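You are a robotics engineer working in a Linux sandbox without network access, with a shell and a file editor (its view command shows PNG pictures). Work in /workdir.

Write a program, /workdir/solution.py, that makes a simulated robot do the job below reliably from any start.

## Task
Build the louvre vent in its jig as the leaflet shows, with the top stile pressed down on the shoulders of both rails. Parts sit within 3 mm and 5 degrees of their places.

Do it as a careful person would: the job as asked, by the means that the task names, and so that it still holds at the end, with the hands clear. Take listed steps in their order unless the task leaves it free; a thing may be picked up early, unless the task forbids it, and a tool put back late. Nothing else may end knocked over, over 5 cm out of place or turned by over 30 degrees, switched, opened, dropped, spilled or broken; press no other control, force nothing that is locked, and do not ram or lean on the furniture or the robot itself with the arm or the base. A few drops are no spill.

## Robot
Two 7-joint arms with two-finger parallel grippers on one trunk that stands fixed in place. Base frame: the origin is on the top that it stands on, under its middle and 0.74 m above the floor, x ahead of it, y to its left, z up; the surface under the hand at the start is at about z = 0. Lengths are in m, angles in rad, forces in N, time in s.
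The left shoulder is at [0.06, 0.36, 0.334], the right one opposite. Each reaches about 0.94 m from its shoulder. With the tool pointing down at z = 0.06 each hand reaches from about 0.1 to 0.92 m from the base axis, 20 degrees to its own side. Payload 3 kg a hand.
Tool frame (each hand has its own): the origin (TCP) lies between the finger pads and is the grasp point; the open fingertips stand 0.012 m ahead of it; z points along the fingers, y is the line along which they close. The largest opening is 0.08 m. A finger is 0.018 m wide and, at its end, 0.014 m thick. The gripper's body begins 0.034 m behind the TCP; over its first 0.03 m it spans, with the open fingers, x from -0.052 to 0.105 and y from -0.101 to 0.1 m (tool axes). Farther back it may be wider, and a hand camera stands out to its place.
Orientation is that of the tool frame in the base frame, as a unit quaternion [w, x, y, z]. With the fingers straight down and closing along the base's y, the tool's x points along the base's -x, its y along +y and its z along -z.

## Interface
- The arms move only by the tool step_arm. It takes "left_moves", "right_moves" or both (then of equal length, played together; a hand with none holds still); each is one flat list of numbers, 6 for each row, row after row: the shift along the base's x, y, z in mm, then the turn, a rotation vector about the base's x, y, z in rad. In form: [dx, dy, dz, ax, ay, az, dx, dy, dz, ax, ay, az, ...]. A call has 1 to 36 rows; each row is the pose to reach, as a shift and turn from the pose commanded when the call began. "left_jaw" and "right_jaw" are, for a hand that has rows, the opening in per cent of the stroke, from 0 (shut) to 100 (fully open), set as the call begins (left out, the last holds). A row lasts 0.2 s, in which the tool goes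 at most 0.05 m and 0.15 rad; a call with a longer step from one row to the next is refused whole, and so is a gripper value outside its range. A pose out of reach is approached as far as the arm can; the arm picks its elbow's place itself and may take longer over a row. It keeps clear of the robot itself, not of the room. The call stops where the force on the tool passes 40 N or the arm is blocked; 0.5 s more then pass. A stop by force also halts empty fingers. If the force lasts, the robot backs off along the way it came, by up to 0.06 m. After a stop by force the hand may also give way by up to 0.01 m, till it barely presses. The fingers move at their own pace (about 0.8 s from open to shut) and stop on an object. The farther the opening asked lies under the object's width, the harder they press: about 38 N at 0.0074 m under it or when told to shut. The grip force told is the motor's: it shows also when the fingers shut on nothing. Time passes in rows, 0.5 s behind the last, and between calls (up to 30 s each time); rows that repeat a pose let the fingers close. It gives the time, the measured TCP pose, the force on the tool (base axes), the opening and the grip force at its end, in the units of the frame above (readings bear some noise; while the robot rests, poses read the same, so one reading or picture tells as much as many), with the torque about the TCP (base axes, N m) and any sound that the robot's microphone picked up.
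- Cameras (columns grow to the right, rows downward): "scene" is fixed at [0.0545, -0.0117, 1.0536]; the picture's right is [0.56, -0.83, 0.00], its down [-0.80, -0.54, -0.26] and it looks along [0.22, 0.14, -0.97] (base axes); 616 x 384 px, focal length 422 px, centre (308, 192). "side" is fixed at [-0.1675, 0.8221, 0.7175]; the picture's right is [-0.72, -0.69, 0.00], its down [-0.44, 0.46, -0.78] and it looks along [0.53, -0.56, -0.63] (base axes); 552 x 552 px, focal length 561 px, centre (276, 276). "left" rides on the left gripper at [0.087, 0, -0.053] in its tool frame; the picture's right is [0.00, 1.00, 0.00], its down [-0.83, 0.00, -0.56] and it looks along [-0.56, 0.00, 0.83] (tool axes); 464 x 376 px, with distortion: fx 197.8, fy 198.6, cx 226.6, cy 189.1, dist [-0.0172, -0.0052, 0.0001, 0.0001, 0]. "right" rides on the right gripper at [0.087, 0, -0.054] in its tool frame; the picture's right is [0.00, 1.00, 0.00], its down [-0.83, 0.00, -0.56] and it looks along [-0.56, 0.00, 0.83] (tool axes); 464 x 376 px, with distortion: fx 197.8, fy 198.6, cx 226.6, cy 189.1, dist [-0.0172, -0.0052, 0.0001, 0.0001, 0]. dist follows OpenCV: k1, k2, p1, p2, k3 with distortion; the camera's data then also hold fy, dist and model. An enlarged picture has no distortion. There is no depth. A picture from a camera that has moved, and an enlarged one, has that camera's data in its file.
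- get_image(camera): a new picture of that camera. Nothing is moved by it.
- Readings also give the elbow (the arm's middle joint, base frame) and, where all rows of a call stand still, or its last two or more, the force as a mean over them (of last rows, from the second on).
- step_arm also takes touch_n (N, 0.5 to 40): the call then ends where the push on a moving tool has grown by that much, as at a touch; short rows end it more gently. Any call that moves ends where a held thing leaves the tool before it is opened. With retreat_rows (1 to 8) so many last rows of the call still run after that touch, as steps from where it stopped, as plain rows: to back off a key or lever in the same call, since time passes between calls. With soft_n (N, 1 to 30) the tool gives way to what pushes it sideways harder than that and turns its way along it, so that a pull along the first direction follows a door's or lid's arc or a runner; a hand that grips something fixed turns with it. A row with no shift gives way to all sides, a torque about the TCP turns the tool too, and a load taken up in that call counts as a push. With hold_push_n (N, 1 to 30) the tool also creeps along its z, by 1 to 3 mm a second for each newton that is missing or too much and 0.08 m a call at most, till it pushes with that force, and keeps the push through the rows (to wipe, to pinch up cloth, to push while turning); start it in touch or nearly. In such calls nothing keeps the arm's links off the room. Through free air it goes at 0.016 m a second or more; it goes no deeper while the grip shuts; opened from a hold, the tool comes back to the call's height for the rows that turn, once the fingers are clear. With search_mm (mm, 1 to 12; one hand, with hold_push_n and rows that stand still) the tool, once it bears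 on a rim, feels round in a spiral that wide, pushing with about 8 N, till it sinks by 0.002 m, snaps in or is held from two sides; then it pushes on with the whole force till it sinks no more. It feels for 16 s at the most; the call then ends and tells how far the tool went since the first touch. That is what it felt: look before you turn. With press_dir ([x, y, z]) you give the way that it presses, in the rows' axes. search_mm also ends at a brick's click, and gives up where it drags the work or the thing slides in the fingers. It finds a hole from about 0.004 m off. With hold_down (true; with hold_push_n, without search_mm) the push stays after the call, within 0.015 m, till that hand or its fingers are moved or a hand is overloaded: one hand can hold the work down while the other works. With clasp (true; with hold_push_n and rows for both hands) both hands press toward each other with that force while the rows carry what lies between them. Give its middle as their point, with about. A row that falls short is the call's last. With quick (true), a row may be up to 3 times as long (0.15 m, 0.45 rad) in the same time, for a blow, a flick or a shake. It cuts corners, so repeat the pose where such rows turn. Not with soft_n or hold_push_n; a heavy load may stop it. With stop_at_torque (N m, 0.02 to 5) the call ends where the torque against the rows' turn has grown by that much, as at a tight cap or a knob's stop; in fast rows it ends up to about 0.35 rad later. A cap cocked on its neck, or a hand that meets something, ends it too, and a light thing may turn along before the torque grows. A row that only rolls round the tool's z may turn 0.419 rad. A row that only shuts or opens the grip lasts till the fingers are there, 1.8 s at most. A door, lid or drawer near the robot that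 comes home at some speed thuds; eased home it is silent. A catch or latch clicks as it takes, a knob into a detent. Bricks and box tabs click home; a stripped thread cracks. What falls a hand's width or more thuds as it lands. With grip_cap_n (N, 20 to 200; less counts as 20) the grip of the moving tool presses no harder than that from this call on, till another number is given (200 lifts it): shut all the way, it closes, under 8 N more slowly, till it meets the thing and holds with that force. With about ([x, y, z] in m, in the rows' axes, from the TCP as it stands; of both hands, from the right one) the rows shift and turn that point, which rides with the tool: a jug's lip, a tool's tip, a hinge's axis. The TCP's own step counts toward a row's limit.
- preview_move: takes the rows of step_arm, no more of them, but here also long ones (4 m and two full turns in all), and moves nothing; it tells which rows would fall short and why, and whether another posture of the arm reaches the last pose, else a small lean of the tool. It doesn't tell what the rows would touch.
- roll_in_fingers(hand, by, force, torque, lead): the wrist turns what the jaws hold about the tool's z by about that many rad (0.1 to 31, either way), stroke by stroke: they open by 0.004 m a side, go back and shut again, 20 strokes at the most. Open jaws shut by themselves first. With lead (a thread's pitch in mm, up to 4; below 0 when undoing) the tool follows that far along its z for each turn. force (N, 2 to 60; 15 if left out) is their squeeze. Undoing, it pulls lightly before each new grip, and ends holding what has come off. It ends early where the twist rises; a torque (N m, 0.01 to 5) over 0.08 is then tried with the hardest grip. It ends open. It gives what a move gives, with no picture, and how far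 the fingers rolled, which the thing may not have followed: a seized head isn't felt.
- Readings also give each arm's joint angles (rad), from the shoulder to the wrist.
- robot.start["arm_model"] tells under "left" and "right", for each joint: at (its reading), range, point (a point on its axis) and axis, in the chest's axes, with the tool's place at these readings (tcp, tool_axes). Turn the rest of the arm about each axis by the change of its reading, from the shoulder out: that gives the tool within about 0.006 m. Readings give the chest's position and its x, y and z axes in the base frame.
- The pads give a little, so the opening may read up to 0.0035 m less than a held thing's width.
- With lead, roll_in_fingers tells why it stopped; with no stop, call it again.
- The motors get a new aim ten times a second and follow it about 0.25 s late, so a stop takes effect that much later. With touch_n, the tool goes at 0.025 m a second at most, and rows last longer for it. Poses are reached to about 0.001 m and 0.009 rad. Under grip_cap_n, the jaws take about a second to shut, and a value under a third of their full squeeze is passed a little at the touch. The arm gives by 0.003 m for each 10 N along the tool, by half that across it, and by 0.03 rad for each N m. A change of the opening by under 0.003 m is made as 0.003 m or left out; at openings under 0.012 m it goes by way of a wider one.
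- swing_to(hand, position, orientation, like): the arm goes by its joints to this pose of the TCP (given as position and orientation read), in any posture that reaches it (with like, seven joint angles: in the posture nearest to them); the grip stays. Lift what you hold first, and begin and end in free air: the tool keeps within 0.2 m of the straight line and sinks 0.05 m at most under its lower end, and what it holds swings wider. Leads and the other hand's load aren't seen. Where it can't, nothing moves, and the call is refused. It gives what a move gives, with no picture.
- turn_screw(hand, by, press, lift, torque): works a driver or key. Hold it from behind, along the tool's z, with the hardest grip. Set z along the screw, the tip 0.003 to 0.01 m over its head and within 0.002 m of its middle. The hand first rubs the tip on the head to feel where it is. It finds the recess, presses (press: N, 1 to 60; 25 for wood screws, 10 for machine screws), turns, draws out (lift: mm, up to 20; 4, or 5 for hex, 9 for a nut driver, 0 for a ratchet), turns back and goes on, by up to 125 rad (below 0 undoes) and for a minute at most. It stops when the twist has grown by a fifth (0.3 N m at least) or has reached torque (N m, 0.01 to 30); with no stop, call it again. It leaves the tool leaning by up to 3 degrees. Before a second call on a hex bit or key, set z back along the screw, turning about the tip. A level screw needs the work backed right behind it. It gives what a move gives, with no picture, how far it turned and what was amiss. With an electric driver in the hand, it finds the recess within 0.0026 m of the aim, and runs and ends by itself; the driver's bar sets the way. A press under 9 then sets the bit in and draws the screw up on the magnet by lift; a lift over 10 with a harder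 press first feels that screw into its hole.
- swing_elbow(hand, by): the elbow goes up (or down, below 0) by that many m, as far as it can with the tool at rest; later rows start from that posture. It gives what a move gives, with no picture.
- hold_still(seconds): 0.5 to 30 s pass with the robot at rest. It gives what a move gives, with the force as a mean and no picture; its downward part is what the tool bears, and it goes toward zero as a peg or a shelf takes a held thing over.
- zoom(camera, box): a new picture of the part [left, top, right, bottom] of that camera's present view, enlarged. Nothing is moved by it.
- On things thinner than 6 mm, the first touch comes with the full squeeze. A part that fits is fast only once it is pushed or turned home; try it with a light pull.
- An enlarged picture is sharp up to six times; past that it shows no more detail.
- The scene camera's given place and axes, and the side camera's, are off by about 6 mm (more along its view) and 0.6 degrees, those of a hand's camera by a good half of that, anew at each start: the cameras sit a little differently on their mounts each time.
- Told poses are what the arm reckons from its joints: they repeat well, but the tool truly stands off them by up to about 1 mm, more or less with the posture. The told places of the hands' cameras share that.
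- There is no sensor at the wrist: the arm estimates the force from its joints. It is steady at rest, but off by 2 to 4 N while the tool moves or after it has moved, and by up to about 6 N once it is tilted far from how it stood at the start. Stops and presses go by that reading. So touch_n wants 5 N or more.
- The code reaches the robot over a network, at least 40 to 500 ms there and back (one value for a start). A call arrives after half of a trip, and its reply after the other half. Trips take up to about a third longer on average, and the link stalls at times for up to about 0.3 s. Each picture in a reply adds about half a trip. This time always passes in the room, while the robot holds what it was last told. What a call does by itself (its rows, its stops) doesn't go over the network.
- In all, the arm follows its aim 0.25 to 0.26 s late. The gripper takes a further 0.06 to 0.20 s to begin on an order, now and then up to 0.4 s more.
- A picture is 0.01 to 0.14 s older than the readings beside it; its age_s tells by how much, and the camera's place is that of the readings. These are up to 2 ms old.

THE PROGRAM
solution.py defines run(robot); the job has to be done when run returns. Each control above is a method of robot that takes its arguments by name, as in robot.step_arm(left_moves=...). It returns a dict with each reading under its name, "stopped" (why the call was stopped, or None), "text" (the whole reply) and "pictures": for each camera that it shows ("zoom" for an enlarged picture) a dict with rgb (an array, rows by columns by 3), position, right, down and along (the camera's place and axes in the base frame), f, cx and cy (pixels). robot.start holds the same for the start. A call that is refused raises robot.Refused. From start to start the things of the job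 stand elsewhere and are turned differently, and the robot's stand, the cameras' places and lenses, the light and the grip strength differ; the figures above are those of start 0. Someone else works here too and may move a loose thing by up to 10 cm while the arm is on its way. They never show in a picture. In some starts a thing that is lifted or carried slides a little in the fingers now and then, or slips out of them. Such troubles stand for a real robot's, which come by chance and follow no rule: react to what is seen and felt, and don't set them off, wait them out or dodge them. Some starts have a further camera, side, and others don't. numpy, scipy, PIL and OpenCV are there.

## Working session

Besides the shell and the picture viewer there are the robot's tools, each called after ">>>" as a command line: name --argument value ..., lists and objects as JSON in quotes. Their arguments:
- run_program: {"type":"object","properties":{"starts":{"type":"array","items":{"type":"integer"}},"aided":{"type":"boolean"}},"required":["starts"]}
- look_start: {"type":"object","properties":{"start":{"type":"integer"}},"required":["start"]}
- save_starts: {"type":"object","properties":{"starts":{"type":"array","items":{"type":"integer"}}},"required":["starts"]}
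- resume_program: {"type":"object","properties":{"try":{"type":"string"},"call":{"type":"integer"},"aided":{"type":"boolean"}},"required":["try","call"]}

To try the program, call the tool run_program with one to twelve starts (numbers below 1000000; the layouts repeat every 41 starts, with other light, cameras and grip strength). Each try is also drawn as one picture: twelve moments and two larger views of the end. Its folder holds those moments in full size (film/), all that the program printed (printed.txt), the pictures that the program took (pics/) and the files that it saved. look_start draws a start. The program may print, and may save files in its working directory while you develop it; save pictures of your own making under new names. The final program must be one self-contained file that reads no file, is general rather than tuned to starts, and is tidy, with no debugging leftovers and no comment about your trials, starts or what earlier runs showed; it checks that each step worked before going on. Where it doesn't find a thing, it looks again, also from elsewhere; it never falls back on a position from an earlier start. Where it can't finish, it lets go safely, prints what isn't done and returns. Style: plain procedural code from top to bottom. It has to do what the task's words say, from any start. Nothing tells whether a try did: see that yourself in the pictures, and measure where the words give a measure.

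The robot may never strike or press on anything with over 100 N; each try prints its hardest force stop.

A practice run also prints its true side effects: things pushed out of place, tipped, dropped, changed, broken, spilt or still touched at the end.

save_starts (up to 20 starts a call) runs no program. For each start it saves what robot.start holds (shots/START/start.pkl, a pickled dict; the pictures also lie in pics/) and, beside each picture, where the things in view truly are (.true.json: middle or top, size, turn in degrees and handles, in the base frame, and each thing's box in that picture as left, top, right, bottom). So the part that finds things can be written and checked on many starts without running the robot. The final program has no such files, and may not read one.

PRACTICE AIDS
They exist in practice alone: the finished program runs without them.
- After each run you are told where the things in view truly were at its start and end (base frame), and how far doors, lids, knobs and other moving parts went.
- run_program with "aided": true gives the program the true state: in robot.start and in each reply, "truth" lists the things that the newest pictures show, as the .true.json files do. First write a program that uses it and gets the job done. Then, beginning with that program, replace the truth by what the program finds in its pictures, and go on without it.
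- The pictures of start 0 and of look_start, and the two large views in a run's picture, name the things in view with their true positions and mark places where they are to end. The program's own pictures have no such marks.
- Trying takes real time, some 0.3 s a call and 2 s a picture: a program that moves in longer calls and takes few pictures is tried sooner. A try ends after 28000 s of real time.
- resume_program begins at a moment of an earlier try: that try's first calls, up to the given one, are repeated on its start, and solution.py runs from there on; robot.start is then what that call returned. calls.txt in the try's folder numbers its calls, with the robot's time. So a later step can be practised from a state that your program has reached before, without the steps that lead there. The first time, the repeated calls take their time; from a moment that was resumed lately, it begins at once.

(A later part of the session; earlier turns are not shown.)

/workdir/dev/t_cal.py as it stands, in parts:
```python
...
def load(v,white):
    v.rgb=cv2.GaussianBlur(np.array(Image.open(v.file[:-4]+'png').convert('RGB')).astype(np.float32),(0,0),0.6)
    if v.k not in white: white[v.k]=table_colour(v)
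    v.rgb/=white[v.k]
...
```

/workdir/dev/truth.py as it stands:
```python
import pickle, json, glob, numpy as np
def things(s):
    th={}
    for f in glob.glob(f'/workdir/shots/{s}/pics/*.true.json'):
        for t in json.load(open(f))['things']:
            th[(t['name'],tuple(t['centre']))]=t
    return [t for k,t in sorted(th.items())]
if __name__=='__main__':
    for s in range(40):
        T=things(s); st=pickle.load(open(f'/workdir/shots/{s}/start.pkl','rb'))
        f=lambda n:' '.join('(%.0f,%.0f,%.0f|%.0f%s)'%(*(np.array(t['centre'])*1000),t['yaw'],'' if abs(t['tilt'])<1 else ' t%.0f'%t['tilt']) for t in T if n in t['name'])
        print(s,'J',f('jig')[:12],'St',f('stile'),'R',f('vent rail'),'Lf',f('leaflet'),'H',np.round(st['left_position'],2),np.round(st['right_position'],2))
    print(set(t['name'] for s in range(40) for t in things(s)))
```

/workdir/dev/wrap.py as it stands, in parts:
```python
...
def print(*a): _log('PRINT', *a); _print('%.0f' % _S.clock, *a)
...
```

>>> run_program --starts '[49,50,53,54,57,63,109,41,83,84,85,86]'

```text
start 49: the program ran to its end; ended at 1047 s after 441 calls; force stops 0; side effects: none; picture: runs/033_start49/film.png
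truly, at the start (base frame, m): slotted stile middle [0.366, 0.171, 0.012], turned -81.0 degrees; slotted stile middle [0.452, 0.167, 0.012], turned -93.0 degrees; vent rail middle [0.209, 0.169, 0.017], turned 4.0 degrees; vent rail middle [0.208, 0.363, 0.017], turned -155.0 degrees; louvre slat middle [0.318, -0.096, 0.085], turned 0.0 degrees; louvre slat middle [0.318, -0.148, 0.085], turned 0.0 degrees; louvre slat middle [0.318, -0.204, 0.085], turned 0.0 degrees; louvre slat middle [0.402, -0.1, 0.085], turned 0.0 degrees; louvre slat middle [0.402, -0.148, 0.085], turned 0.0 degrees; louvre slat middle [0.402, -0.2, 0.085], turned 0.0 degrees; leaflet middle [0.608, 0.111, 0.133], turned -86.0 degrees
truly, at the end (base frame, m): slotted stile middle [0.285, 0.15, 0.024], turned -90.0 degrees; slotted stile middle [0.285, 0.15, 0.158], turned -90.0 degrees; vent rail middle [0.285, 0.038, 0.091], turned -90.0 degrees; vent rail middle [0.285, 0.262, 0.091], turned 90.0 degrees; louvre slat middle [0.285, 0.225, 0.091], turned -45.0 degrees; louvre slat middle [0.285, 0.165, 0.091], turned 135.0 degrees; louvre slat middle [0.285, 0.105, 0.091], turned 135.0 degrees; louvre slat middle [0.285, 0.195, 0.091], turned -45.0 degrees; louvre slat middle [0.285, 0.135, 0.091], turned -45.0 degrees; louvre slat middle [0.285, 0.075, 0.091], turned -45.0 degrees
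822 it found no way there; nothing moved
822 it found no way there; nothing moved
1046 The vent is built.
1046 cpu 271 s real 1817 s calls 441

start 50: the program ran to its end; ended at 845 s after 403 calls; force stops 0; side effects: none; picture: runs/033_start50/film.png
truly, at the start (base frame, m): slotted stile middle [0.443, 0.007, 0.012], turned -90.0 degrees; slotted stile middle [0.505, -0.005, 0.012], turned -89.0 degrees; vent rail middle [0.208, 0.216, 0.017], turned -172.0 degrees; vent rail middle [0.628, 0.321, 0.017], turned 17.0 degrees; louvre slat middle [0.368, -0.246, 0.085], turned 0.0 degrees; louvre slat middle [0.368, -0.298, 0.085], turned 0.0 degrees; louvre slat middle [0.368, -0.354, 0.085], turned 0.0 degrees; louvre slat middle [0.452, -0.25, 0.085], turned 0.0 degrees; louvre slat middle [0.452, -0.298, 0.085], turned 0.0 degrees; louvre slat middle [0.452, -0.35, 0.085], turned 0.0 degrees; leaflet middle [0.645, -0.118, 0.133], turned -89.0 degrees
truly, at the end (base frame, m): slotted stile middle [0.335, 0.0, 0.024], turned -90.0 degrees; slotted stile middle [0.335, 0.0, 0.158], turned 90.0 degrees; vent rail middle [0.335, 0.112, 0.091], turned 90.0 degrees; vent rail middle [0.335, -0.112, 0.091], turned 90.0 degrees; louvre slat middle [0.335, 0.075, 0.091], turned -45.0 degrees; louvre slat middle [0.335, 0.015, 0.091], turned -45.0 degrees; louvre slat middle [0.335, -0.045, 0.091], turned -45.0 degrees; louvre slat middle [0.335, 0.045, 0.091], turned -45.0 degrees; louvre slat middle [0.335, -0.015, 0.091], turned -45.0 degrees; louvre slat middle [0.335, -0.075, 0.091], turned -45.0 degrees
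451 the rail is not where it was
845 The vent is built.
845 cpu 165 s real 1559 s calls 403

start 53: the program ran to its end; ended at 826 s after 393 calls; force stops 0; side effects: none; picture: runs/033_start53/film.png
truly, at the start (base frame, m): slotted stile middle [0.283, 0.009, 0.012], turned -99.0 degrees; slotted stile middle [0.368, 0.05, 0.012], turned -87.0 degrees; vent rail middle [0.219, 0.424, 0.017], turned 139.0 degrees; vent rail middle [0.413, 0.329, 0.017], turned 16.0 degrees; louvre slat middle [0.218, -0.196, 0.085], turned 0.0 degrees; louvre slat middle [0.218, -0.248, 0.085], turned 0.0 degrees; louvre slat middle [0.218, -0.304, 0.085], turned 0.0 degrees; louvre slat middle [0.302, -0.2, 0.085], turned 0.0 degrees; louvre slat middle [0.302, -0.248, 0.085], turned 0.0 degrees; louvre slat middle [0.302, -0.3, 0.085], turned 0.0 degrees; leaflet middle [0.511, -0.018, 0.133], turned -91.0 degrees
truly, at the end (base frame, m): slotted stile middle [0.185, 0.05, 0.024], turned -90.0 degrees; slotted stile middle [0.185, 0.05, 0.158], turned -90.0 degrees; vent rail middle [0.185, -0.062, 0.091], turned 90.0 degrees; vent rail middle [0.186, 0.162, 0.091], turned 90.0 degrees; louvre slat middle [0.186, 0.125, 0.091], turned 135.0 degrees; louvre slat middle [0.185, 0.065, 0.091], turned 135.0 degrees; louvre slat middle [0.185, 0.005, 0.091], turned -45.0 degrees; louvre slat middle [0.185, 0.095, 0.091], turned -45.0 degrees; louvre slat middle [0.185, 0.035, 0.091], turned -45.0 degrees; louvre slat middle [0.185, -0.025, 0.091], turned 135.0 degrees
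826 The vent is built.
826 cpu 187 s real 1538 s calls 393

start 54: the program ran to its end; ended at 787 s after 383 calls; force stops 0; side effects: none; picture: runs/033_start54/film.png
truly, at the start (base frame, m): slotted stile middle [0.418, 0.058, 0.012], turned -80.0 degrees; slotted stile middle [0.544, 0.092, 0.012], turned -87.0 degrees; vent rail middle [0.52, 0.293, 0.017], turned -41.0 degrees; vent rail middle [0.234, 0.357, 0.017], turned 115.0 degrees; louvre slat middle [0.368, -0.146, 0.085], turned 0.0 degrees; louvre slat middle [0.368, -0.198, 0.085], turned 0.0 degrees; louvre slat middle [0.368, -0.254, 0.085], turned 0.0 degrees; louvre slat middle [0.452, -0.15, 0.085], turned 0.0 degrees; louvre slat middle [0.452, -0.198, 0.085], turned 0.0 degrees; louvre slat middle [0.452, -0.25, 0.085], turned 0.0 degrees; leaflet middle [0.684, 0.1, 0.133], turned -90.0 degrees
truly, at the end (base frame, m): slotted stile middle [0.335, 0.1, 0.024], turned -90.0 degrees; slotted stile middle [0.335, 0.1, 0.158], turned -90.0 degrees; vent rail middle [0.335, -0.012, 0.091], turned -90.0 degrees; vent rail middle [0.335, 0.212, 0.091], turned -90.0 degrees; louvre slat middle [0.335, 0.175, 0.091], turned -45.0 degrees; louvre slat middle [0.335, 0.115, 0.091], turned -45.0 degrees; louvre slat middle [0.335, 0.055, 0.091], turned -45.0 degrees; louvre slat middle [0.335, 0.145, 0.091], turned -45.0 degrees; louvre slat middle [0.335, 0.085, 0.091], turned -45.0 degrees; louvre slat middle [0.335, 0.025, 0.091], turned -45.0 degrees
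534 the rail slipped out of the right hand
787 The vent is built.
787 cpu 173 s real 1441 s calls 383

start 57: the program ran to its end; ended at 872 s after 418 calls; force stops 0; side effects: none; picture: runs/033_start57/film.png
truly, at the start (base frame, m): slotted stile middle [0.21, 0.088, 0.012], turned -90.0 degrees; slotted stile middle [0.304, 0.08, 0.012], turned -105.0 degrees; vent rail middle [0.29, 0.272, 0.017], turned -108.0 degrees; vent rail middle [0.326, 0.39, 0.017], turned 52.0 degrees; louvre slat middle [0.168, -0.146, 0.085], turned 0.0 degrees; louvre slat middle [0.168, -0.198, 0.085], turned 0.0 degrees; louvre slat middle [0.168, -0.254, 0.085], turned 0.0 degrees; louvre slat middle [0.252, -0.15, 0.085], turned 0.0 degrees; louvre slat middle [0.252, -0.198, 0.085], turned 0.0 degrees; louvre slat middle [0.252, -0.25, 0.085], turned 0.0 degrees; leaflet middle [0.484, 0.1, 0.133], turned -90.0 degrees
truly, at the end (base frame, m): slotted stile middle [0.135, 0.1, 0.024], turned -90.0 degrees; slotted stile middle [0.135, 0.1, 0.158], turned -90.0 degrees; vent rail middle [0.135, -0.012, 0.091], turned 90.0 degrees; vent rail middle [0.135, 0.212, 0.091], turned 90.0 degrees; louvre slat middle [0.135, 0.175, 0.091], turned 135.0 degrees; louvre slat middle [0.135, 0.115, 0.091], turned -45.0 degrees; louvre slat middle [0.135, 0.055, 0.091], turned -45.0 degrees; louvre slat middle [0.135, 0.145, 0.091], turned 135.0 degrees; louvre slat middle [0.135, 0.085, 0.091], turned 135.0 degrees; louvre slat middle [0.135, 0.025, 0.091], turned -45.0 degrees
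691 it found no way there; nothing moved
736 it found no way there; nothing moved
736 it found no way there; nothing moved
872 The vent is built.
872 cpu 223 s real 1679 s calls 418

start 63: the program ran to its end; ended at 942 s after 414 calls; force stops 0; side effects: none; picture: runs/033_start63/film.png
truly, at the start (base frame, m): slotted stile middle [0.233, 0.091, 0.012], turned -97.0 degrees; slotted stile middle [0.314, 0.099, 0.012], turned 88.0 degrees; vent rail middle [0.211, 0.543, 0.017], turned 106.0 degrees; vent rail middle [0.285, 0.329, 0.017], turned -173.0 degrees; louvre slat middle [0.168, -0.146, 0.085], turned 0.0 degrees; louvre slat middle [0.168, -0.198, 0.085], turned 0.0 degrees; louvre slat middle [0.168, -0.254, 0.085], turned 0.0 degrees; louvre slat middle [0.252, -0.15, 0.085], turned 0.0 degrees; louvre slat middle [0.252, -0.198, 0.085], turned 0.0 degrees; louvre slat middle [0.252, -0.25, 0.085], turned 0.0 degrees; leaflet middle [0.476, 0.123, 0.133], turned -87.0 degrees
truly, at the end (base frame, m): slotted stile middle [0.135, 0.1, 0.024], turned -90.0 degrees; slotted stile middle [0.135, 0.1, 0.158], turned 90.0 degrees; vent rail middle [0.135, 0.212, 0.091], turned 90.0 degrees; vent rail middle [0.135, -0.012, 0.091], turned -90.0 degrees; louvre slat middle [0.135, 0.175, 0.091], turned -45.0 degrees; louvre slat middle [0.135, 0.115, 0.091], turned -45.0 degrees; louvre slat middle [0.135, 0.055, 0.091], turned -45.0 degrees; louvre slat middle [0.135, 0.145, 0.091], turned 135.0 degrees; louvre slat middle [0.135, 0.085, 0.091], turned -45.0 degrees; louvre slat middle [0.135, 0.025, 0.091], turned -45.0 degrees
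333 it found no way there; nothing moved
942 The vent is built.
942 cpu 195 s real 1638 s calls 414

start 109: the program ran to its end; ended at 1542 s after 595 calls; force stops 1, the hardest at 40 N; side effects: none; picture: runs/033_start109/film.png
truly, at the start (base frame, m): slotted stile middle [0.256, 0.057, 0.012], turned -93.0 degrees; slotted stile middle [0.34, 0.047, 0.012], turned -91.0 degrees; vent rail middle [0.37, 0.275, 0.017], turned 121.0 degrees; vent rail middle [0.029, 0.09, 0.017], turned -100.0 degrees; louvre slat middle [0.218, -0.246, 0.085], turned 0.0 degrees; louvre slat middle [0.218, -0.298, 0.085], turned 0.0 degrees; louvre slat middle [0.218, -0.354, 0.085], turned 0.0 degrees; louvre slat middle [0.302, -0.25, 0.085], turned 0.0 degrees; louvre slat middle [0.302, -0.298, 0.085], turned 0.0 degrees; louvre slat middle [0.302, -0.35, 0.085], turned 0.0 degrees; leaflet middle [0.513, -0.017, 0.133], turned -91.0 degrees
truly, at the end (base frame, m): slotted stile middle [0.185, 0.0, 0.024], turned -90.0 degrees; slotted stile middle [0.185, 0.001, 0.158], turned -90.0 degrees; vent rail middle [0.185, -0.112, 0.091], turned 90.0 degrees; vent rail middle [0.185, 0.112, 0.091], turned -90.0 degrees; louvre slat middle [0.185, 0.076, 0.091], turned 135.0 degrees; louvre slat middle [0.185, 0.015, 0.091], turned -45.0 degrees; louvre slat middle [0.185, -0.045, 0.091], turned -45.0 degrees; louvre slat middle [0.185, 0.045, 0.091], turned 135.0 degrees; louvre slat middle [0.185, -0.015, 0.091], turned 135.0 degrees; louvre slat middle [0.185, -0.074, 0.091], turned 135.0 degrees
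181 the right hand did not get hold of the stile
1542 The vent is built.
1542 cpu 412 s real 2350 s calls 595

start 41: the program ran to its end; ended at 787 s after 370 calls; force stops 0; side effects: none; picture: runs/033_start41/film.png
truly, at the start (base frame, m): slotted stile middle [0.434, 0.126, 0.012], turned -99.0 degrees; slotted stile middle [0.51, 0.138, 0.012], turned -88.0 degrees; vent rail middle [0.287, 0.608, 0.017], turned -73.0 degrees; vent rail middle [0.278, 0.421, 0.017], turned -173.0 degrees; louvre slat middle [0.368, -0.096, 0.085], turned 0.0 degrees; louvre slat middle [0.368, -0.148, 0.085], turned 0.0 degrees; louvre slat middle [0.368, -0.204, 0.085], turned 0.0 degrees; louvre slat middle [0.452, -0.1, 0.085], turned 0.0 degrees; louvre slat middle [0.452, -0.148, 0.085], turned 0.0 degrees; louvre slat middle [0.452, -0.2, 0.085], turned 0.0 degrees; leaflet middle [0.661, 0.119, 0.133], turned -93.0 degrees
truly, at the end (base frame, m): slotted stile middle [0.335, 0.15, 0.024], turned -90.0 degrees; slotted stile middle [0.335, 0.15, 0.158], turned -90.0 degrees; vent rail middle [0.335, 0.263, 0.091], turned 90.0 degrees; vent rail middle [0.335, 0.039, 0.091], turned -90.0 degrees; louvre slat middle [0.335, 0.225, 0.091], turned -45.0 degrees; louvre slat middle [0.335, 0.165, 0.091], turned -45.0 degrees; louvre slat middle [0.335, 0.105, 0.091], turned -45.0 degrees; louvre slat middle [0.335, 0.195, 0.091], turned -45.0 degrees; louvre slat middle [0.335, 0.136, 0.091], turned -45.0 degrees; louvre slat middle [0.335, 0.075, 0.091], turned -45.0 degrees
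787 The vent is built.
787 cpu 168 s real 1433 s calls 370

start 83: the program ran to its end; ended at 750 s after 385 calls; force stops 0; side effects: none; picture: runs/033_start83/film.png
truly, at the start (base frame, m): slotted stile middle [0.464, 0.109, 0.012], turned -87.0 degrees; slotted stile middle [0.527, 0.034, 0.012], turned -90.0 degrees; vent rail middle [0.463, 0.303, 0.019], turned 119.0 degrees; vent rail middle [0.22, 0.337, 0.017], turned -51.0 degrees; louvre slat middle [0.368, -0.146, 0.085], turned 0.0 degrees; louvre slat middle [0.368, -0.198, 0.085], turned 0.0 degrees; louvre slat middle [0.368, -0.254, 0.085], turned 0.0 degrees; louvre slat middle [0.452, -0.15, 0.085], turned 0.0 degrees; louvre slat middle [0.452, -0.198, 0.085], turned 0.0 degrees; louvre slat middle [0.452, -0.25, 0.085], turned 0.0 degrees; leaflet middle [0.674, 0.07, 0.133], turned -87.0 degrees
truly, at the end (base frame, m): slotted stile middle [0.335, 0.1, 0.024], turned -90.0 degrees; slotted stile middle [0.335, 0.101, 0.158], turned -90.0 degrees; vent rail middle [0.335, 0.213, 0.091], turned -90.0 degrees; vent rail middle [0.335, -0.011, 0.091], turned -90.0 degrees; louvre slat middle [0.335, 0.175, 0.091], turned -45.0 degrees; louvre slat middle [0.335, 0.115, 0.091], turned -45.0 degrees; louvre slat middle [0.335, 0.055, 0.091], turned -45.0 degrees; louvre slat middle [0.335, 0.145, 0.091], turned -45.0 degrees; louvre slat middle [0.335, 0.085, 0.091], turned -45.0 degrees; louvre slat middle [0.335, 0.025, 0.091], turned -45.0 degrees
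349 the slat slipped out of the left hand
750 The vent is built.
750 cpu 176 s real 1379 s calls 385

start 84: the program ran to its end; ended at 827 s after 378 calls; force stops 0; side effects: none; picture: runs/033_start84/film.png
truly, at the start (base frame, m): slotted stile middle [0.435, 0.079, 0.012], turned -95.0 degrees; slotted stile middle [0.52, 0.0, 0.012], turned -91.0 degrees; vent rail middle [0.281, 0.352, 0.017], turned 166.0 degrees; vent rail middle [0.478, 0.346, 0.017], turned -20.0 degrees; louvre slat middle [0.368, -0.146, 0.085], turned 0.0 degrees; louvre slat middle [0.368, -0.198, 0.085], turned 0.0 degrees; louvre slat middle [0.368, -0.254, 0.085], turned 0.0 degrees; louvre slat middle [0.452, -0.15, 0.085], turned 0.0 degrees; louvre slat middle [0.452, -0.198, 0.085], turned 0.0 degrees; louvre slat middle [0.452, -0.25, 0.085], turned 0.0 degrees; leaflet middle [0.662, 0.196, 0.133], turned -90.0 degrees
truly, at the end (base frame, m): slotted stile middle [0.335, 0.1, 0.024], turned -90.0 degrees; slotted stile middle [0.335, 0.1, 0.158], turned -90.0 degrees; vent rail middle [0.335, -0.012, 0.091], turned -90.0 degrees; vent rail middle [0.335, 0.212, 0.091], turned 90.0 degrees; louvre slat middle [0.335, 0.175, 0.091], turned -45.0 degrees; louvre slat middle [0.335, 0.115, 0.091], turned -45.0 degrees; louvre slat middle [0.335, 0.055, 0.091], turned -45.0 degrees; louvre slat middle [0.335, 0.145, 0.091], turned 135.0 degrees; louvre slat middle [0.335, 0.085, 0.091], turned -45.0 degrees; louvre slat middle [0.335, 0.025, 0.091], turned -45.0 degrees
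181 the stile slipped out of the right hand
827 The vent is built.
827 cpu 164 s real 1493 s calls 378

start 85: the program ran to its end; ended at 788 s after 378 calls; force stops 0; side effects: none; picture: runs/033_start85/film.png
truly, at the start (base frame, m): slotted stile middle [0.423, -0.041, 0.012], turned -94.0 degrees; slotted stile middle [0.501, -0.054, 0.012], turned -85.0 degrees; vent rail middle [0.499, 0.277, 0.017], turned -174.0 degrees; vent rail middle [0.228, 0.263, 0.017], turned -173.0 degrees; louvre slat middle [0.368, -0.246, 0.085], turned 0.0 degrees; louvre slat middle [0.368, -0.298, 0.085], turned 0.0 degrees; louvre slat middle [0.368, -0.354, 0.085], turned 0.0 degrees; louvre slat middle [0.452, -0.25, 0.085], turned 0.0 degrees; louvre slat middle [0.452, -0.298, 0.085], turned 0.0 degrees; louvre slat middle [0.452, -0.35, 0.085], turned 0.0 degrees; leaflet middle [0.663, 0.0, 0.133], turned -93.0 degrees
truly, at the end (base frame, m): slotted stile middle [0.335, 0.0, 0.024], turned -90.0 degrees; slotted stile middle [0.335, 0.0, 0.158], turned -90.0 degrees; vent rail middle [0.335, 0.112, 0.091], turned -90.0 degrees; vent rail middle [0.335, -0.112, 0.091], turned 90.0 degrees; louvre slat middle [0.335, 0.075, 0.091], turned -45.0 degrees; louvre slat middle [0.335, 0.015, 0.091], turned -45.0 degrees; louvre slat middle [0.335, -0.045, 0.091], turned -45.0 degrees; louvre slat middle [0.335, 0.045, 0.091], turned -45.0 degrees; louvre slat middle [0.335, -0.015, 0.091], turned -45.0 degrees; louvre slat middle [0.335, -0.075, 0.091], turned -45.0 degrees
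166 the right hand did not get hold of the stile
788 The vent is built.
788 cpu 173 s real 1434 s calls 378

start 86: the program ran to its end; ended at 686 s after 357 calls; force stops 0; side effects: none; picture: runs/033_start86/film.png
truly, at the start (base frame, m): slotted stile middle [0.366, 0.019, 0.012], turned -93.0 degrees; slotted stile middle [0.471, 0.059, 0.012], turned -92.0 degrees; vent rail middle [0.521, 0.211, 0.017], turned 171.0 degrees; vent rail middle [0.434, 0.313, 0.017], turned -26.0 degrees; louvre slat middle [0.318, -0.196, 0.085], turned 0.0 degrees; louvre slat middle [0.318, -0.248, 0.085], turned 0.0 degrees; louvre slat middle [0.318, -0.304, 0.085], turned 0.0 degrees; louvre slat middle [0.402, -0.2, 0.085], turned 0.0 degrees; louvre slat middle [0.402, -0.248, 0.085], turned 0.0 degrees; louvre slat middle [0.402, -0.3, 0.085], turned 0.0 degrees; leaflet middle [0.623, -0.07, 0.133], turned -92.0 degrees
truly, at the end (base frame, m): slotted stile middle [0.285, 0.05, 0.024], turned -90.0 degrees; slotted stile middle [0.285, 0.05, 0.158], turned 90.0 degrees; vent rail middle [0.285, 0.162, 0.091], turned 90.0 degrees; vent rail middle [0.285, -0.062, 0.091], turned 90.0 degrees; louvre slat middle [0.285, 0.125, 0.091], turned 135.0 degrees; louvre slat middle [0.285, 0.065, 0.091], turned -45.0 degrees; louvre slat middle [0.285, 0.005, 0.091], turned -45.0 degrees; louvre slat middle [0.285, 0.095, 0.091], turned -45.0 degrees; louvre slat middle [0.285, 0.035, 0.091], turned -45.0 degrees; louvre slat middle [0.285, -0.025, 0.091], turned -45.0 degrees
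686 The vent is built.
686 cpu 151 s real 1325 s calls 357
```

```bash
cd /workdir; grep -n 'STOP\|PRINT\|drag\|set_down\|wiggle\|pick \|hand_over' runs/033_start109/log.txt | cut -c1-200 | head -70
```

```text
20: 156.7 pick right stile at [255.5  57.3  11.8] grip [ 0.  0. 14.] z[ 0.  0. -1.] y[0. 1. 0.] cost 3.8
23: 180.9 PRINT the right hand did not get hold of the stile
29: 221.7 pick left stile at [255.4  57.4  12.3] grip [ 0.  0. 14.] z[ 0.  0. -1.] y[0. 1. 0.] cost 4.5
39: 262.6 pick left slat at [ 218.5 -246.6   85. ] grip [ 0.  0. 71.] z[ 0.  0. -1.] y[ 0. -1.  0.] cost 2.0
50: 308.7 pick left slat at [ 302.2 -249.7   84.5] grip [ 0.  0. 71.] z[ 0.  0. -1.] y[1. 0. 0.] cost 1.6
60: 356.5 pick left slat at [ 218.7 -298.6   85.1] grip [ 4.  0. 71.] z[ 0.  0. -1.] y[ 0. -1.  0.] cost 2.6
70: 403.3 pick left slat at [ 302.4 -299.5   84.7] grip [ 0.  0. 71.] z[ 0.  0. -1.] y[-1.  0.  0.] cost 1.4
80: 451.4 pick left slat at [ 218.1 -354.    84.4] grip [ 4.   0.  72.9] z[-0.3  0.  -1. ] y[ 0. -1.  0.] cost 3.9
89: 499.1 pick left slat at [ 303.1 -350.7   83.8] grip [ 0.  0. 71.] z[ 0.  0. -1.] y[-1.  0.  0.] cost 1.3
103: 586.6 pick right rail at [369.9 275.1  16.4] grip [  0.  11. -20.] z[ 0. -1.  0.] y[1. 0. 0.] cost 6.4
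107: 605.8 hand_over right rail grip [ 0.  0. 69.] z[ 0.  0. -1.] y[ 0. -1.  0.] cost 5.6
117: 668.4 drag right rail [20.  0.  0.] cost 25.9
125: 753.5 drag right rail [ 0. 20.  0.] cost 21.6
135: 842.0 drag right rail [ 7.7 18.5  0. ] cost 21.6
143: 925.2 drag right rail [ 7.7 18.5  0. ] cost 15.6
146: 964.9   STOP stopped in row 3 (right hand): the force on the tool passed its limit at 40 N (the readings are from after the stop); the commanded pose is now the measured one gaps 0.0191 0.0005
150: 997.5 drag right rail [ 0. 20.  0.] cost 19.6
158:1090.0 drag right rail [ 7.7 18.5  0. ] cost 20.4
168:1179.5 drag right rail [ -7.7 -18.5   0. ] cost 22.3
175:1272.2 pick right rail at [ 54.5 141.   17.1] grip [  0.   12.9 -20. ] z[ 0.  -1.   0.3] y[-1.  0.  0.] cost 13.3
179:1294.2 hand_over right rail grip [  0.   -5.  -72.9] z[0.  0.3 1. ] y[1. 0. 0.] cost 10.1
192:1371.5 drag left stile [-21.  -50.8   0. ] cost 4.2
200:1447.4 pick right stile at [319.3  -1.8  11.4] grip [ 0.  0. 14.] z[ 0.  0. -1.] y[ 0. -1.  0.] cost 1.6
215:1542.0 PRINT The vent is built.
216:1542.0 PRINT cpu 412 s real 2350 s calls 595
```

View /workdir/runs/033_start109/film.png

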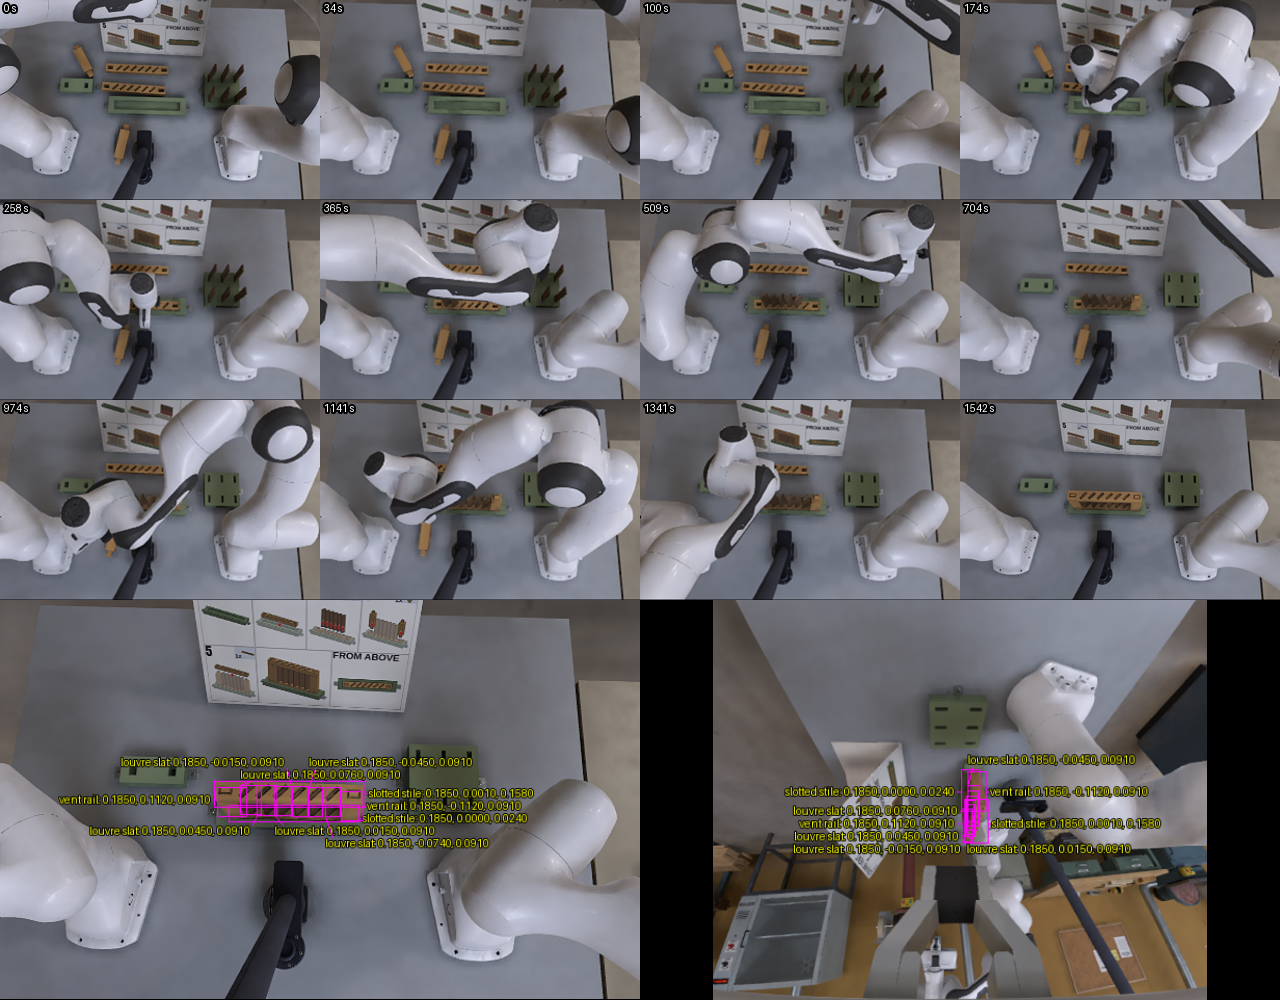

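```bash
cd /workdir; sed -n 18,30p runs/033_start109/log.txt | cut -c1-260; echo ...; sed -n 115,180p runs/033_start109/log.txt | cut -c1-260
```

```text
 122.3 study stile
 156.7   measure stile f011 out 0.98 sides 0.98 merit 329 [255.5  57.3  11.8] up [0. 0. 1.] 
 156.7 pick right stile at [255.5  57.3  11.8] grip [ 0.  0. 14.] z[ 0.  0. -1.] y[0. 1. 0.] cost 3.8
 172.0   fit look_again stile f012 out 0.97 sides 0.97 n 100 merit 130 d [-0.9 -0.5  0.9] [-0.1  0.  -0. ] 
 177.4   feel right F 8.0 short 9.5 at [254.1  57.4  36.1] force [-2.2 -0.2  1.9] load 
 180.9 PRINT the right hand did not get hold of the stile
 199.8 SWING left off [-0.09, 0.0, 0.09, -0.0, -0.0, 0.0, 0.0]
 206.3 found (4 s) stile [255.  57.  13.] missing []
 206.3 study stile
 217.0   SWING left off [0.14, -0.01, -0.14, 0.0, 0.0, 0.0, -0.0]
 221.7   measure stile f013 out 0.98 sides 0.98 merit 387 [255.4  57.4  12.3] up [-0. -0.  1.] 
 221.7 pick left stile at [255.4  57.4  12.3] grip [ 0.  0. 14.] z[ 0.  0. -1.] y[0. 1. 0.] cost 4.5
 228.9   SWING left off [-0.1, -0.0, 0.1, 0.0, -0.02, -0.0, 0.01]
...
 663.8   feel left F 18 short 12.9 at [ 185.2 -112.4  158.9] force [ 0.3 -1.   0.4] load [ 184.7 -112.8   90.7]
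 668.4   fit check_seated rail f056 out 0.95 sides 0.95 n 301 merit 195 d [-0.5 -0.4 -0.3] [-0.3 -0.3  0.3] 
 668.4 drag right rail [20.  0.  0.] cost 25.9
 704.3   SWING right off [0.1, -0.0, -0.1, 0.0, 0.0, -0.0, -0.0]
 710.6   fit look_again rail f057 out 0.95 sides 0.95 n 139 merit 105 d [ 0.   0.1 -0.4] [-0.2  0.2  0.1] 
 717.2   feel right F 6 short 6.1 at [30.  92.5 48.3] force [-1.3 -0.4  1.7] load 
 722.7   feel right F 20 short 2.6 at [ 56.5 110.3 113. ] force [-0.5 -1.8 -1.5] load 
 743.3 found (2 s) rail [49. 91. 18.] missing []
 743.3 study rail
 753.5   measure rail f058 out 0.95 sides 0.95 merit 261 [48.2 90.8 16.7] up [ 0.  1. -0.] 
 753.5 drag right rail [ 0. 20.  0.] cost 21.6
 777.3   fit look_again rail f059 out 0.91 sides 0.91 n 136 merit 115 d [ 0.6 -0.2  0.2] [-0.3  0.2  0.1] 
 783.8   feel right F 6 short 6.4 at [51.  93.3 48.2] force [-0.6  1.2  0.3] load 
 789.5   feel right F 20 short 2.3 at [ 64.1 126.5 113.6] force [ 0.6 -1.9 -0.1] load 
 810.9 SWING left off [-0.05, 0.0, 0.05, 0.0, -0.0, -0.0, 0.01]
 813.4 SWING left off [-0.06, 0.0, 0.06, -0.0, -0.0, 0.0, 0.0]
 818.7 found (2 s) rail [ 49. 108.  17.] missing []
 818.7 study rail
 826.0   SWING left off [-0.19, 0.18, 0.0, 0.02, 0.14, -0.1, -0.16]
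 842.0   measure rail f060 out 0.93 sides 0.93 merit 317 [ 48.  107.5  16.3] up [ 0.  1. -0.] 
 842.0 drag right rail [ 7.7 18.5  0. ] cost 21.6
 880.3   fit look_again rail f061 out 0.95 sides 0.95 n 138 merit 109 d [0.9 0.  0.8] [-0.2  0.   0.1] 
 886.8   feel right F 6 short 6.3 at [ 49.3 107.1  46.4] force [-0.7  1.1  1.7] load 
 892.3   feel right F 20 short 2.8 at [ 57.3 125.9 113.4] force [-1.5 -0.4 -0.5] load 
 915.5 SWING right off [0.05, -0.0, -0.05, -0.0, 0.0, 0.01, 0.0]
 916.6 found (2 s) rail [ 55. 124.  17.] missing []
 916.6 study rail
 925.2   measure rail f062 out 0.92 sides 0.92 merit 219 [ 54.6 124.2  17.3] up [-0.  1. -0.] 
 925.2 drag right rail [ 7.7 18.5  0. ] cost 15.6
 956.8   fit look_again rail f063 out 0.95 sides 0.95 n 158 merit 128 d [ 0.5 -0.4 -0.4] [-0.1  0.3 -0.1] 
 963.7   feel right F 6 short 6.6 at [ 55.4 124.3  46.5] force [-1.4 -0.1 -1.3] load 
 964.9   STOP stopped in row 3 (right hand): the force on the tool passed its limit at 40 N (the readings are from after the stop); the commanded pose is now the measured one gaps 0.0191 0.0005
 988.0 found (2 s) rail [ 56. 124.  17.] missing []
 988.0 study rail
 997.5   measure rail f064 out 0.95 sides 0.95 merit 308 [ 55.6 123.7  16.5] up [-0.  1.  0.] 
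 997.5 drag right rail [ 0. 20.  0.] cost 19.6
1022.6   fit look_again rail f065 out 0.96 sides 0.96 n 156 merit 126 d [ 0.8 -0.4  0.4] [-0.1  0.2 -0. ] 
1029.1   feel right F 6 short 6.5 at [ 56.2 123.9  46.5] force [-1.1 -0.3  2.2] load 
1034.6   feel right F 20 short 2.4 at [ 56.6 143.4 114. ] force [ 0.6  0.5 -2.1] load 
1051.8 SWING right off [-0.08, 0.09, 0.0, 0.01, 0.05, -0.04, -0.08]
1069.5 found (2 s) rail [ 57. 142.  17.] missing []
1069.5 study rail
1090.0   measure rail f066 out 0.96 sides 0.96 merit 290 [ 56.5 141.6  17.2] up [-0.  1. -0.] 
1090.0 drag right rail [ 7.7 18.5  0. ] cost 20.4
1118.4   fit look_again rail f067 out 0.89 sides 0.89 n 119 merit 114 d [-0.4 -0.7 -0. ] [ 0.3  0.  -0. ] 
1125.1   feel right F 6 short 6.1 at [ 56.2 140.8  46.3] force [-1.  -2.1  2.9] load 
1130.7   feel right F 20 short 2.2 at [ 64.4 159.9 114.1] force [-1.1 -1.  -2.3] load 
1142.9 SWING right off [-0.06, 0.04, 0.01, 0.0, 0.03, -0.02, -0.05]
1160.2 found (2 s) rail [ 61. 159.  17.] missing []
1160.2 study rail
1170.2   SWING right off [-0.06, -0.0, 0.06, -0.0, -0.01, 0.0, 0.0]
1173.0   SWING right off [0.32, -0.0, -0.33, -0.0, 0.01, 0.01, -0.01]
1179.5   measure rail f068 out 0.97 sides 0.97 merit 258 [ 59.9 158.1  16.4] up [-0.  1.  0.] 
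1179.5 drag right rail [ -7.7 -18.5   0. ] cost 22.3
1229.1   fit look_again rail f069 out 0.96 sides 0.96 n 162 merit 137 d [ 0.7 -0.1  0.4] [-0.1  0.2 -0. ] 
1235.7   feel right F 6 short 6.5 at [ 60.8 158.3  46.4] force [-0.6 -2.3  2.2] load 
1241.3   feel right F 20 short 2.7 at [ 53.8 139.4 113.8] force [-0.2 -0.2 -1.6] load 
1263.2 found (2 s) rail [ 55. 141.  17.] missing []
1263.2 study rail
1272.2   measure rail f070 out 0.94 sides 0.94 merit 220 [ 54.5 141.   17.1] up [ 0.  1. -0.] 
1272.2 pick right rail at [ 54.5 141.   17.1] grip [  0.   12.9 -20. ] z[ 0.  -1.   0.3] y[-1.  0.  0.] cost 13.3
1283.1   fit look_again rail f071 out 0.97 sides 0.97 n 100 merit 76 d [-0.6  0.3  0.2] [ 0.  -0.   0.1] 
1290.7   closed right gap 35.9 of 36.0
1294.2   fit measure_load rail f072 out 0.97 sides 0.97 n 147 merit 106 d [ 0.   0.6 -0.6] [-0.   0.  -0.1] 
1294.2 hand_over right rail grip [  0.   -5.  -72.9] z[0.  0.3 1. ] y[1. 0. 0.] cost 10.1
1294.2   SWING right off [0.16, 0.01, -0.15, 0.0, -0.03, -0.0, 0.02]
```

```bash
cd /workdir; for s in 49 57 63 85 50; do echo == $s; grep -n -B4 -A3 'PRINT [^Tc]' runs/033_start$s/log.txt | cut -c1-220; done; grep -h -c wiggle runs/033_start*/log.txt | tr '\n' ' '; grep -h 'press ' runs/033_start*/log.txt | cut -c1-100
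```

```text
== 49
128- 801.7   fit look_again rail f061 out 0.97 sides 0.97 n 149 merit 126 d [-0.2  0.7 -0.4] [ 0.1 -0.   0.1] 
129- 809.1   closed left gap 35.9 of 36.0
130- 812.4   fit measure_load rail f062 out 0.95 sides 0.95 n 157 merit 123 d [-0.1  0.4  0.2] [-0.2 -0.1  0. ] 
131- 812.4 hand_over left rail grip [ 0.  0. 69.] z[ 0.  0. -1.] y[0. 1. 0.] cost 5.5
132: 821.7 PRINT it found no way there; nothing moved
133- 821.7 hand_over left rail grip [ 0.  0. 69.] z[ 0.  0. -1.] y[0. 1. 0.] cost 6.4
134: 821.7 PRINT it found no way there; nothing moved
135- 821.7 hand_over left rail grip [ 0.  0. 69.] z[ 0.  0. -1.] y[0. 1. 0.] cost 7.0
136- 846.5   fit measure_load rail f063 out 0.91 sides 0.91 n 394 merit 245 d [-0.1  0.2  0.5] [0.1 0.1 0.1] 
137- 854.3   closed right gap 12.1 of 12.0
== 57
121- 681.1   fit look_again rail f060 out 0.94 sides 0.94 n 147 merit 106 d [1.3 0.  0.8] [-0.2 -0.3 -0.2] 
122- 687.6   closed left gap 35.9 of 36.0
123- 690.8   fit measure_load rail f061 out 0.89 sides 0.89 n 206 merit 140 d [-0.2 -0.1  0. ] [-0.  -0.   0.2] 
124- 690.8 hand_over left rail grip [  0.   0. -69.] z[0. 0. 1.] y[0. 1. 0.] cost 6.7
125: 690.8 PRINT it found no way there; nothing moved
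126- 690.8 hand_over left rail grip [  0.   0. -69.] z[0. 0. 1.] y[ 0. -1.  0.] cost 8.3
127- 734.5   SWING left off [-0.07, -0.0, 0.08, -0.01, -0.05, -0.0, 0.07]
128: 735.9 PRINT it found no way there; nothing moved
129- 735.9 hand_over left rail grip [  0.   0. -69.] z[0. 0. 1.] y[0. 1. 0.] cost 7.6
130: 735.9 PRINT it found no way there; nothing moved
131- 735.9 hand_over left rail grip [  0.   0. -69.] z[0. 0. 1.] y[0. 1. 0.] cost 7.7
132- 760.4   fit measure_load rail f062 out 0.88 sides 0.88 n 399 merit 201 d [-0.   0.9  0.6] [0.5 0.6 0.5] 
133- 767.6   closed right gap 12.1 of 12.0
== 63
46- 319.5   closed right gap 27.4 of 28.0
47- 323.0   fit measure_load slat f024 out 0.98 sides 0.98 n 215 merit 197 d [ 0.1 -0.   0. ] [-0.1 -0.2 -0. ] 
48- 323.0 put right slat 2 cost 1.6
49- 323.0   SWING right off [0.03, 0.04, -0.03, -0.0, -0.05, 0.01, 0.04]
50: 333.3 PRINT it found no way there; nothing moved
51- 333.3 put right slat 2 cost 2.1
52- 338.8   fit measure_load slat f025 out 0.97 sides 0.97 n 225 merit 141 d [-0.7  0.3 -0.7] [0.2 0.1 0. ] 
53- 342.9   fit measure_load slat f026 out 0.95 sides 0.95 n 171 merit 116 d [-0.9  0.3  0.1] [ 0.   0.3 -0. ] 
== 85
21- 143.6   measure stile f011 out 0.95 sides 0.95 merit 349 [422.9 -40.6  12.3] up [0. 0. 1.] 
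22- 143.6 pick right stile at [422.9 -40.6  12.3] grip [ 0.  0. 14.] z[ 0.  0. -1.] y[0. 1. 0.] cost 1.5
23- 157.4   fit look_again stile f012 out 0.97 sides 0.97 n 98 merit 154 d [-0.5 -0.1 -0.1] [-0.1  0.   0. ] 
24- 162.4   feel right F 8.0 short 10.0 at [422.5 -41.   36.3] force [-0.2 -0.4  0.6] load 
25: 165.9 PRINT the right hand did not get hold of the stile
26- 184.9 found (2 s) stile [403.  30.  13.] missing []
27- 184.9 study stile
28- 190.4   SWING left off [-0.08, 0.0, 0.08, 0.0, -0.02, -0.01, 0.01]
== 50
85- 435.5   SWING right off [0.09, -0.0, -0.09, 0.0, 0.01, -0.0, -0.0]
86- 442.7   measure rail f047 out 0.98 sides 0.98 merit 218 [208.4 216.3  17.9] up [0. 1. 0.] 
87- 442.7 pick right rail at [208.4 216.3  17.9] grip [  0.   1. -40.] z[ 0. -1.  0.] y[1. 0. 0.] cost 6.4
88- 450.8   fit look_again rail f048 out 0.27 sides 0.27 n 154 merit 19 d [ 0.6 -4.4 -0.2] [ 0.  -0.  -0.8] 
89: 450.8 PRINT the rail is not where it was
90- 473.1 found (2 s) rail [216. 159.  17.] missing []
91- 473.1 study rail
92- 480.2   SWING left off [0.06, 0.0, -0.07, -0.0, -0.0, -0.0, 0.0]
0 0 0 0 0 0 0 0 0 0 0 0 1504.1   press stile proud -0.2
 757.6   press stile proud -0.4
1017.8   press stile proud 0.4
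 816.9   press stile proud 0.3
 797.9   press stile proud -0.0
 760.0   press stile proud 0.5
 845.0   press stile proud 0.7
 907.2   press stile proud 0.4
 725.4   press stile proud 0.5
 794.2   press stile proud 0.4
 761.5   press stile proud 0.2
 660.0   press stile proud 0.4
```

```bash
cd /workdir/runs/033_start109; ls | head -20; ls film; awk '$0 ~ /95[0-9]\.|96[0-9]\./' calls.txt | cut -c1-400 | head -20
```

```text
calls.txt
f001_calibrate_jig.jpg
f002_calibrate_jig.jpg
f003_calibrate_jig.jpg
f004_calibrate_jig.jpg
f005_calibrate_jig.jpg
f006_calibrate_jig.jpg
f007_calibrate_jig.jpg
f008_calibrate_jig.jpg
f009_calibrate_jig.jpg
f010_calibrate_jig.jpg
f011_study.jpg
f012_look_again_stile.jpg
f013_study.jpg
f014_look_again_stile.jpg
f015_measure_load_stile.jpg
f016_measure_load_stile.jpg
f017_measure_load_stile.jpg
f018_check_seated_stile.jpg
f019_look_again_slat.jpg
00_0s.png
01_34s.png
02_100s.png
03_174s.png
04_258s.png
05_365s.png
06_509s.png
07_704s.png
08_974s.png
09_1141s.png
10_1341s.png
11_1542s.png
381 953.5 s swing_to
382 955.3 s swing_to
383 956.8 s swing_to
384 957.2 s zoom
385 960.2 s step_arm
386 963.7 s step_arm
387 964.9 s step_arm
388 968.8 s step_arm
```

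View /workdir/runs/033_start109/film/08_974s.png

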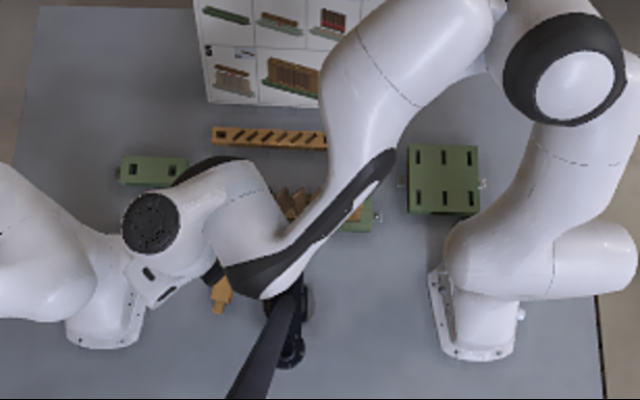

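```bash
cd /workdir; PYTHONPATH=dev python3 - <<'EOF'
import pickle, numpy as np
from lib import *
np.set_printoptions(precision=3,suppress=True,linewidth=200)
sw=pickle.load(open('runs/033_start109/swings.pkl','rb'))
for s in sw:
    if 950<s['t1']<975 or 1018<s['t1']<1023 or 876<s['t1']<881: print(s['arm'],round(s['t1'],1),s['q1'],s['like'])
EOF
cat dev/world.py | head -40
```

```text
from lib import *
import pickle
from truth import things
def down(x,y,z,yaw=0,tilt=0): return flat(x,y,z,yaw*DEG)@turn(Y,tilt*DEG)@pose(axes=np.diag([-1.,1,-1]))
def thing(m,T): return Record(model=m,pose=T,studied=True,setbacks=0)
def true_things(s):
    T=things(s); out=[]
    sl=np.array([t['centre'] for t in T if 'slat' in t['name']])
    c=(sl.max(0)+sl.min(0))/2
    jx=round((c[0]-0.075-0.135)/0.05)*0.05+0.135; jy=round((c[1]+0.3)/0.05)*0.05
    out+=[thing(JIG,flat(jx,jy,0,90*DEG)),thing(RACK,flat(jx+0.075,jy-0.3,0,0)),thing(STAND,flat(jx+0.075,jy+0.29,0,0))]
    for t in T:
        x,y,z=t['centre']; yaw=t['yaw']*DEG
        if 'leaflet' in t['name']: out.append(thing(LEAFLET,flat(x,y,0,yaw+90*DEG)@shift(-0.0985)@LEAFLET.rest))
        if 'stile' in t['name']: out.append(thing(STILE,flat(x,y,z,yaw)))
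        if 'rail' in t['name']: out.append(thing(RAIL,flat(x,y,z,yaw)@turn(X,t['tilt']*DEG)))
        if 'slat' in t['name']: out.append(thing(SLAT,flat(x,y,z,yaw)))
    return out
def world(s):
    st=pickle.load(open(f'/workdir/shots/{s}/start.pkl','rb'))
    arms=[read_arm(st,h) for h in ('left','right')]; arms[0].other,arms[1].other=arms[1],arms[0]
    for a,sg in zip(arms,(1,-1)):
        a.joints=PARK; a.opening=0.04; a.told=tool_at(a,PARK)
    th=true_things(s)
    return Record(arms=arms,things=th,jig=th[0],tries=0,chance=0,random=np.random.default_rng(0))Traceback (most recent call last):
  File "<stdin>", line 2, in <module>
  File "/workdir/dev/lib.py", line 8, in <module>
    import cv2
ModuleNotFoundError: No module named 'cv2'
```

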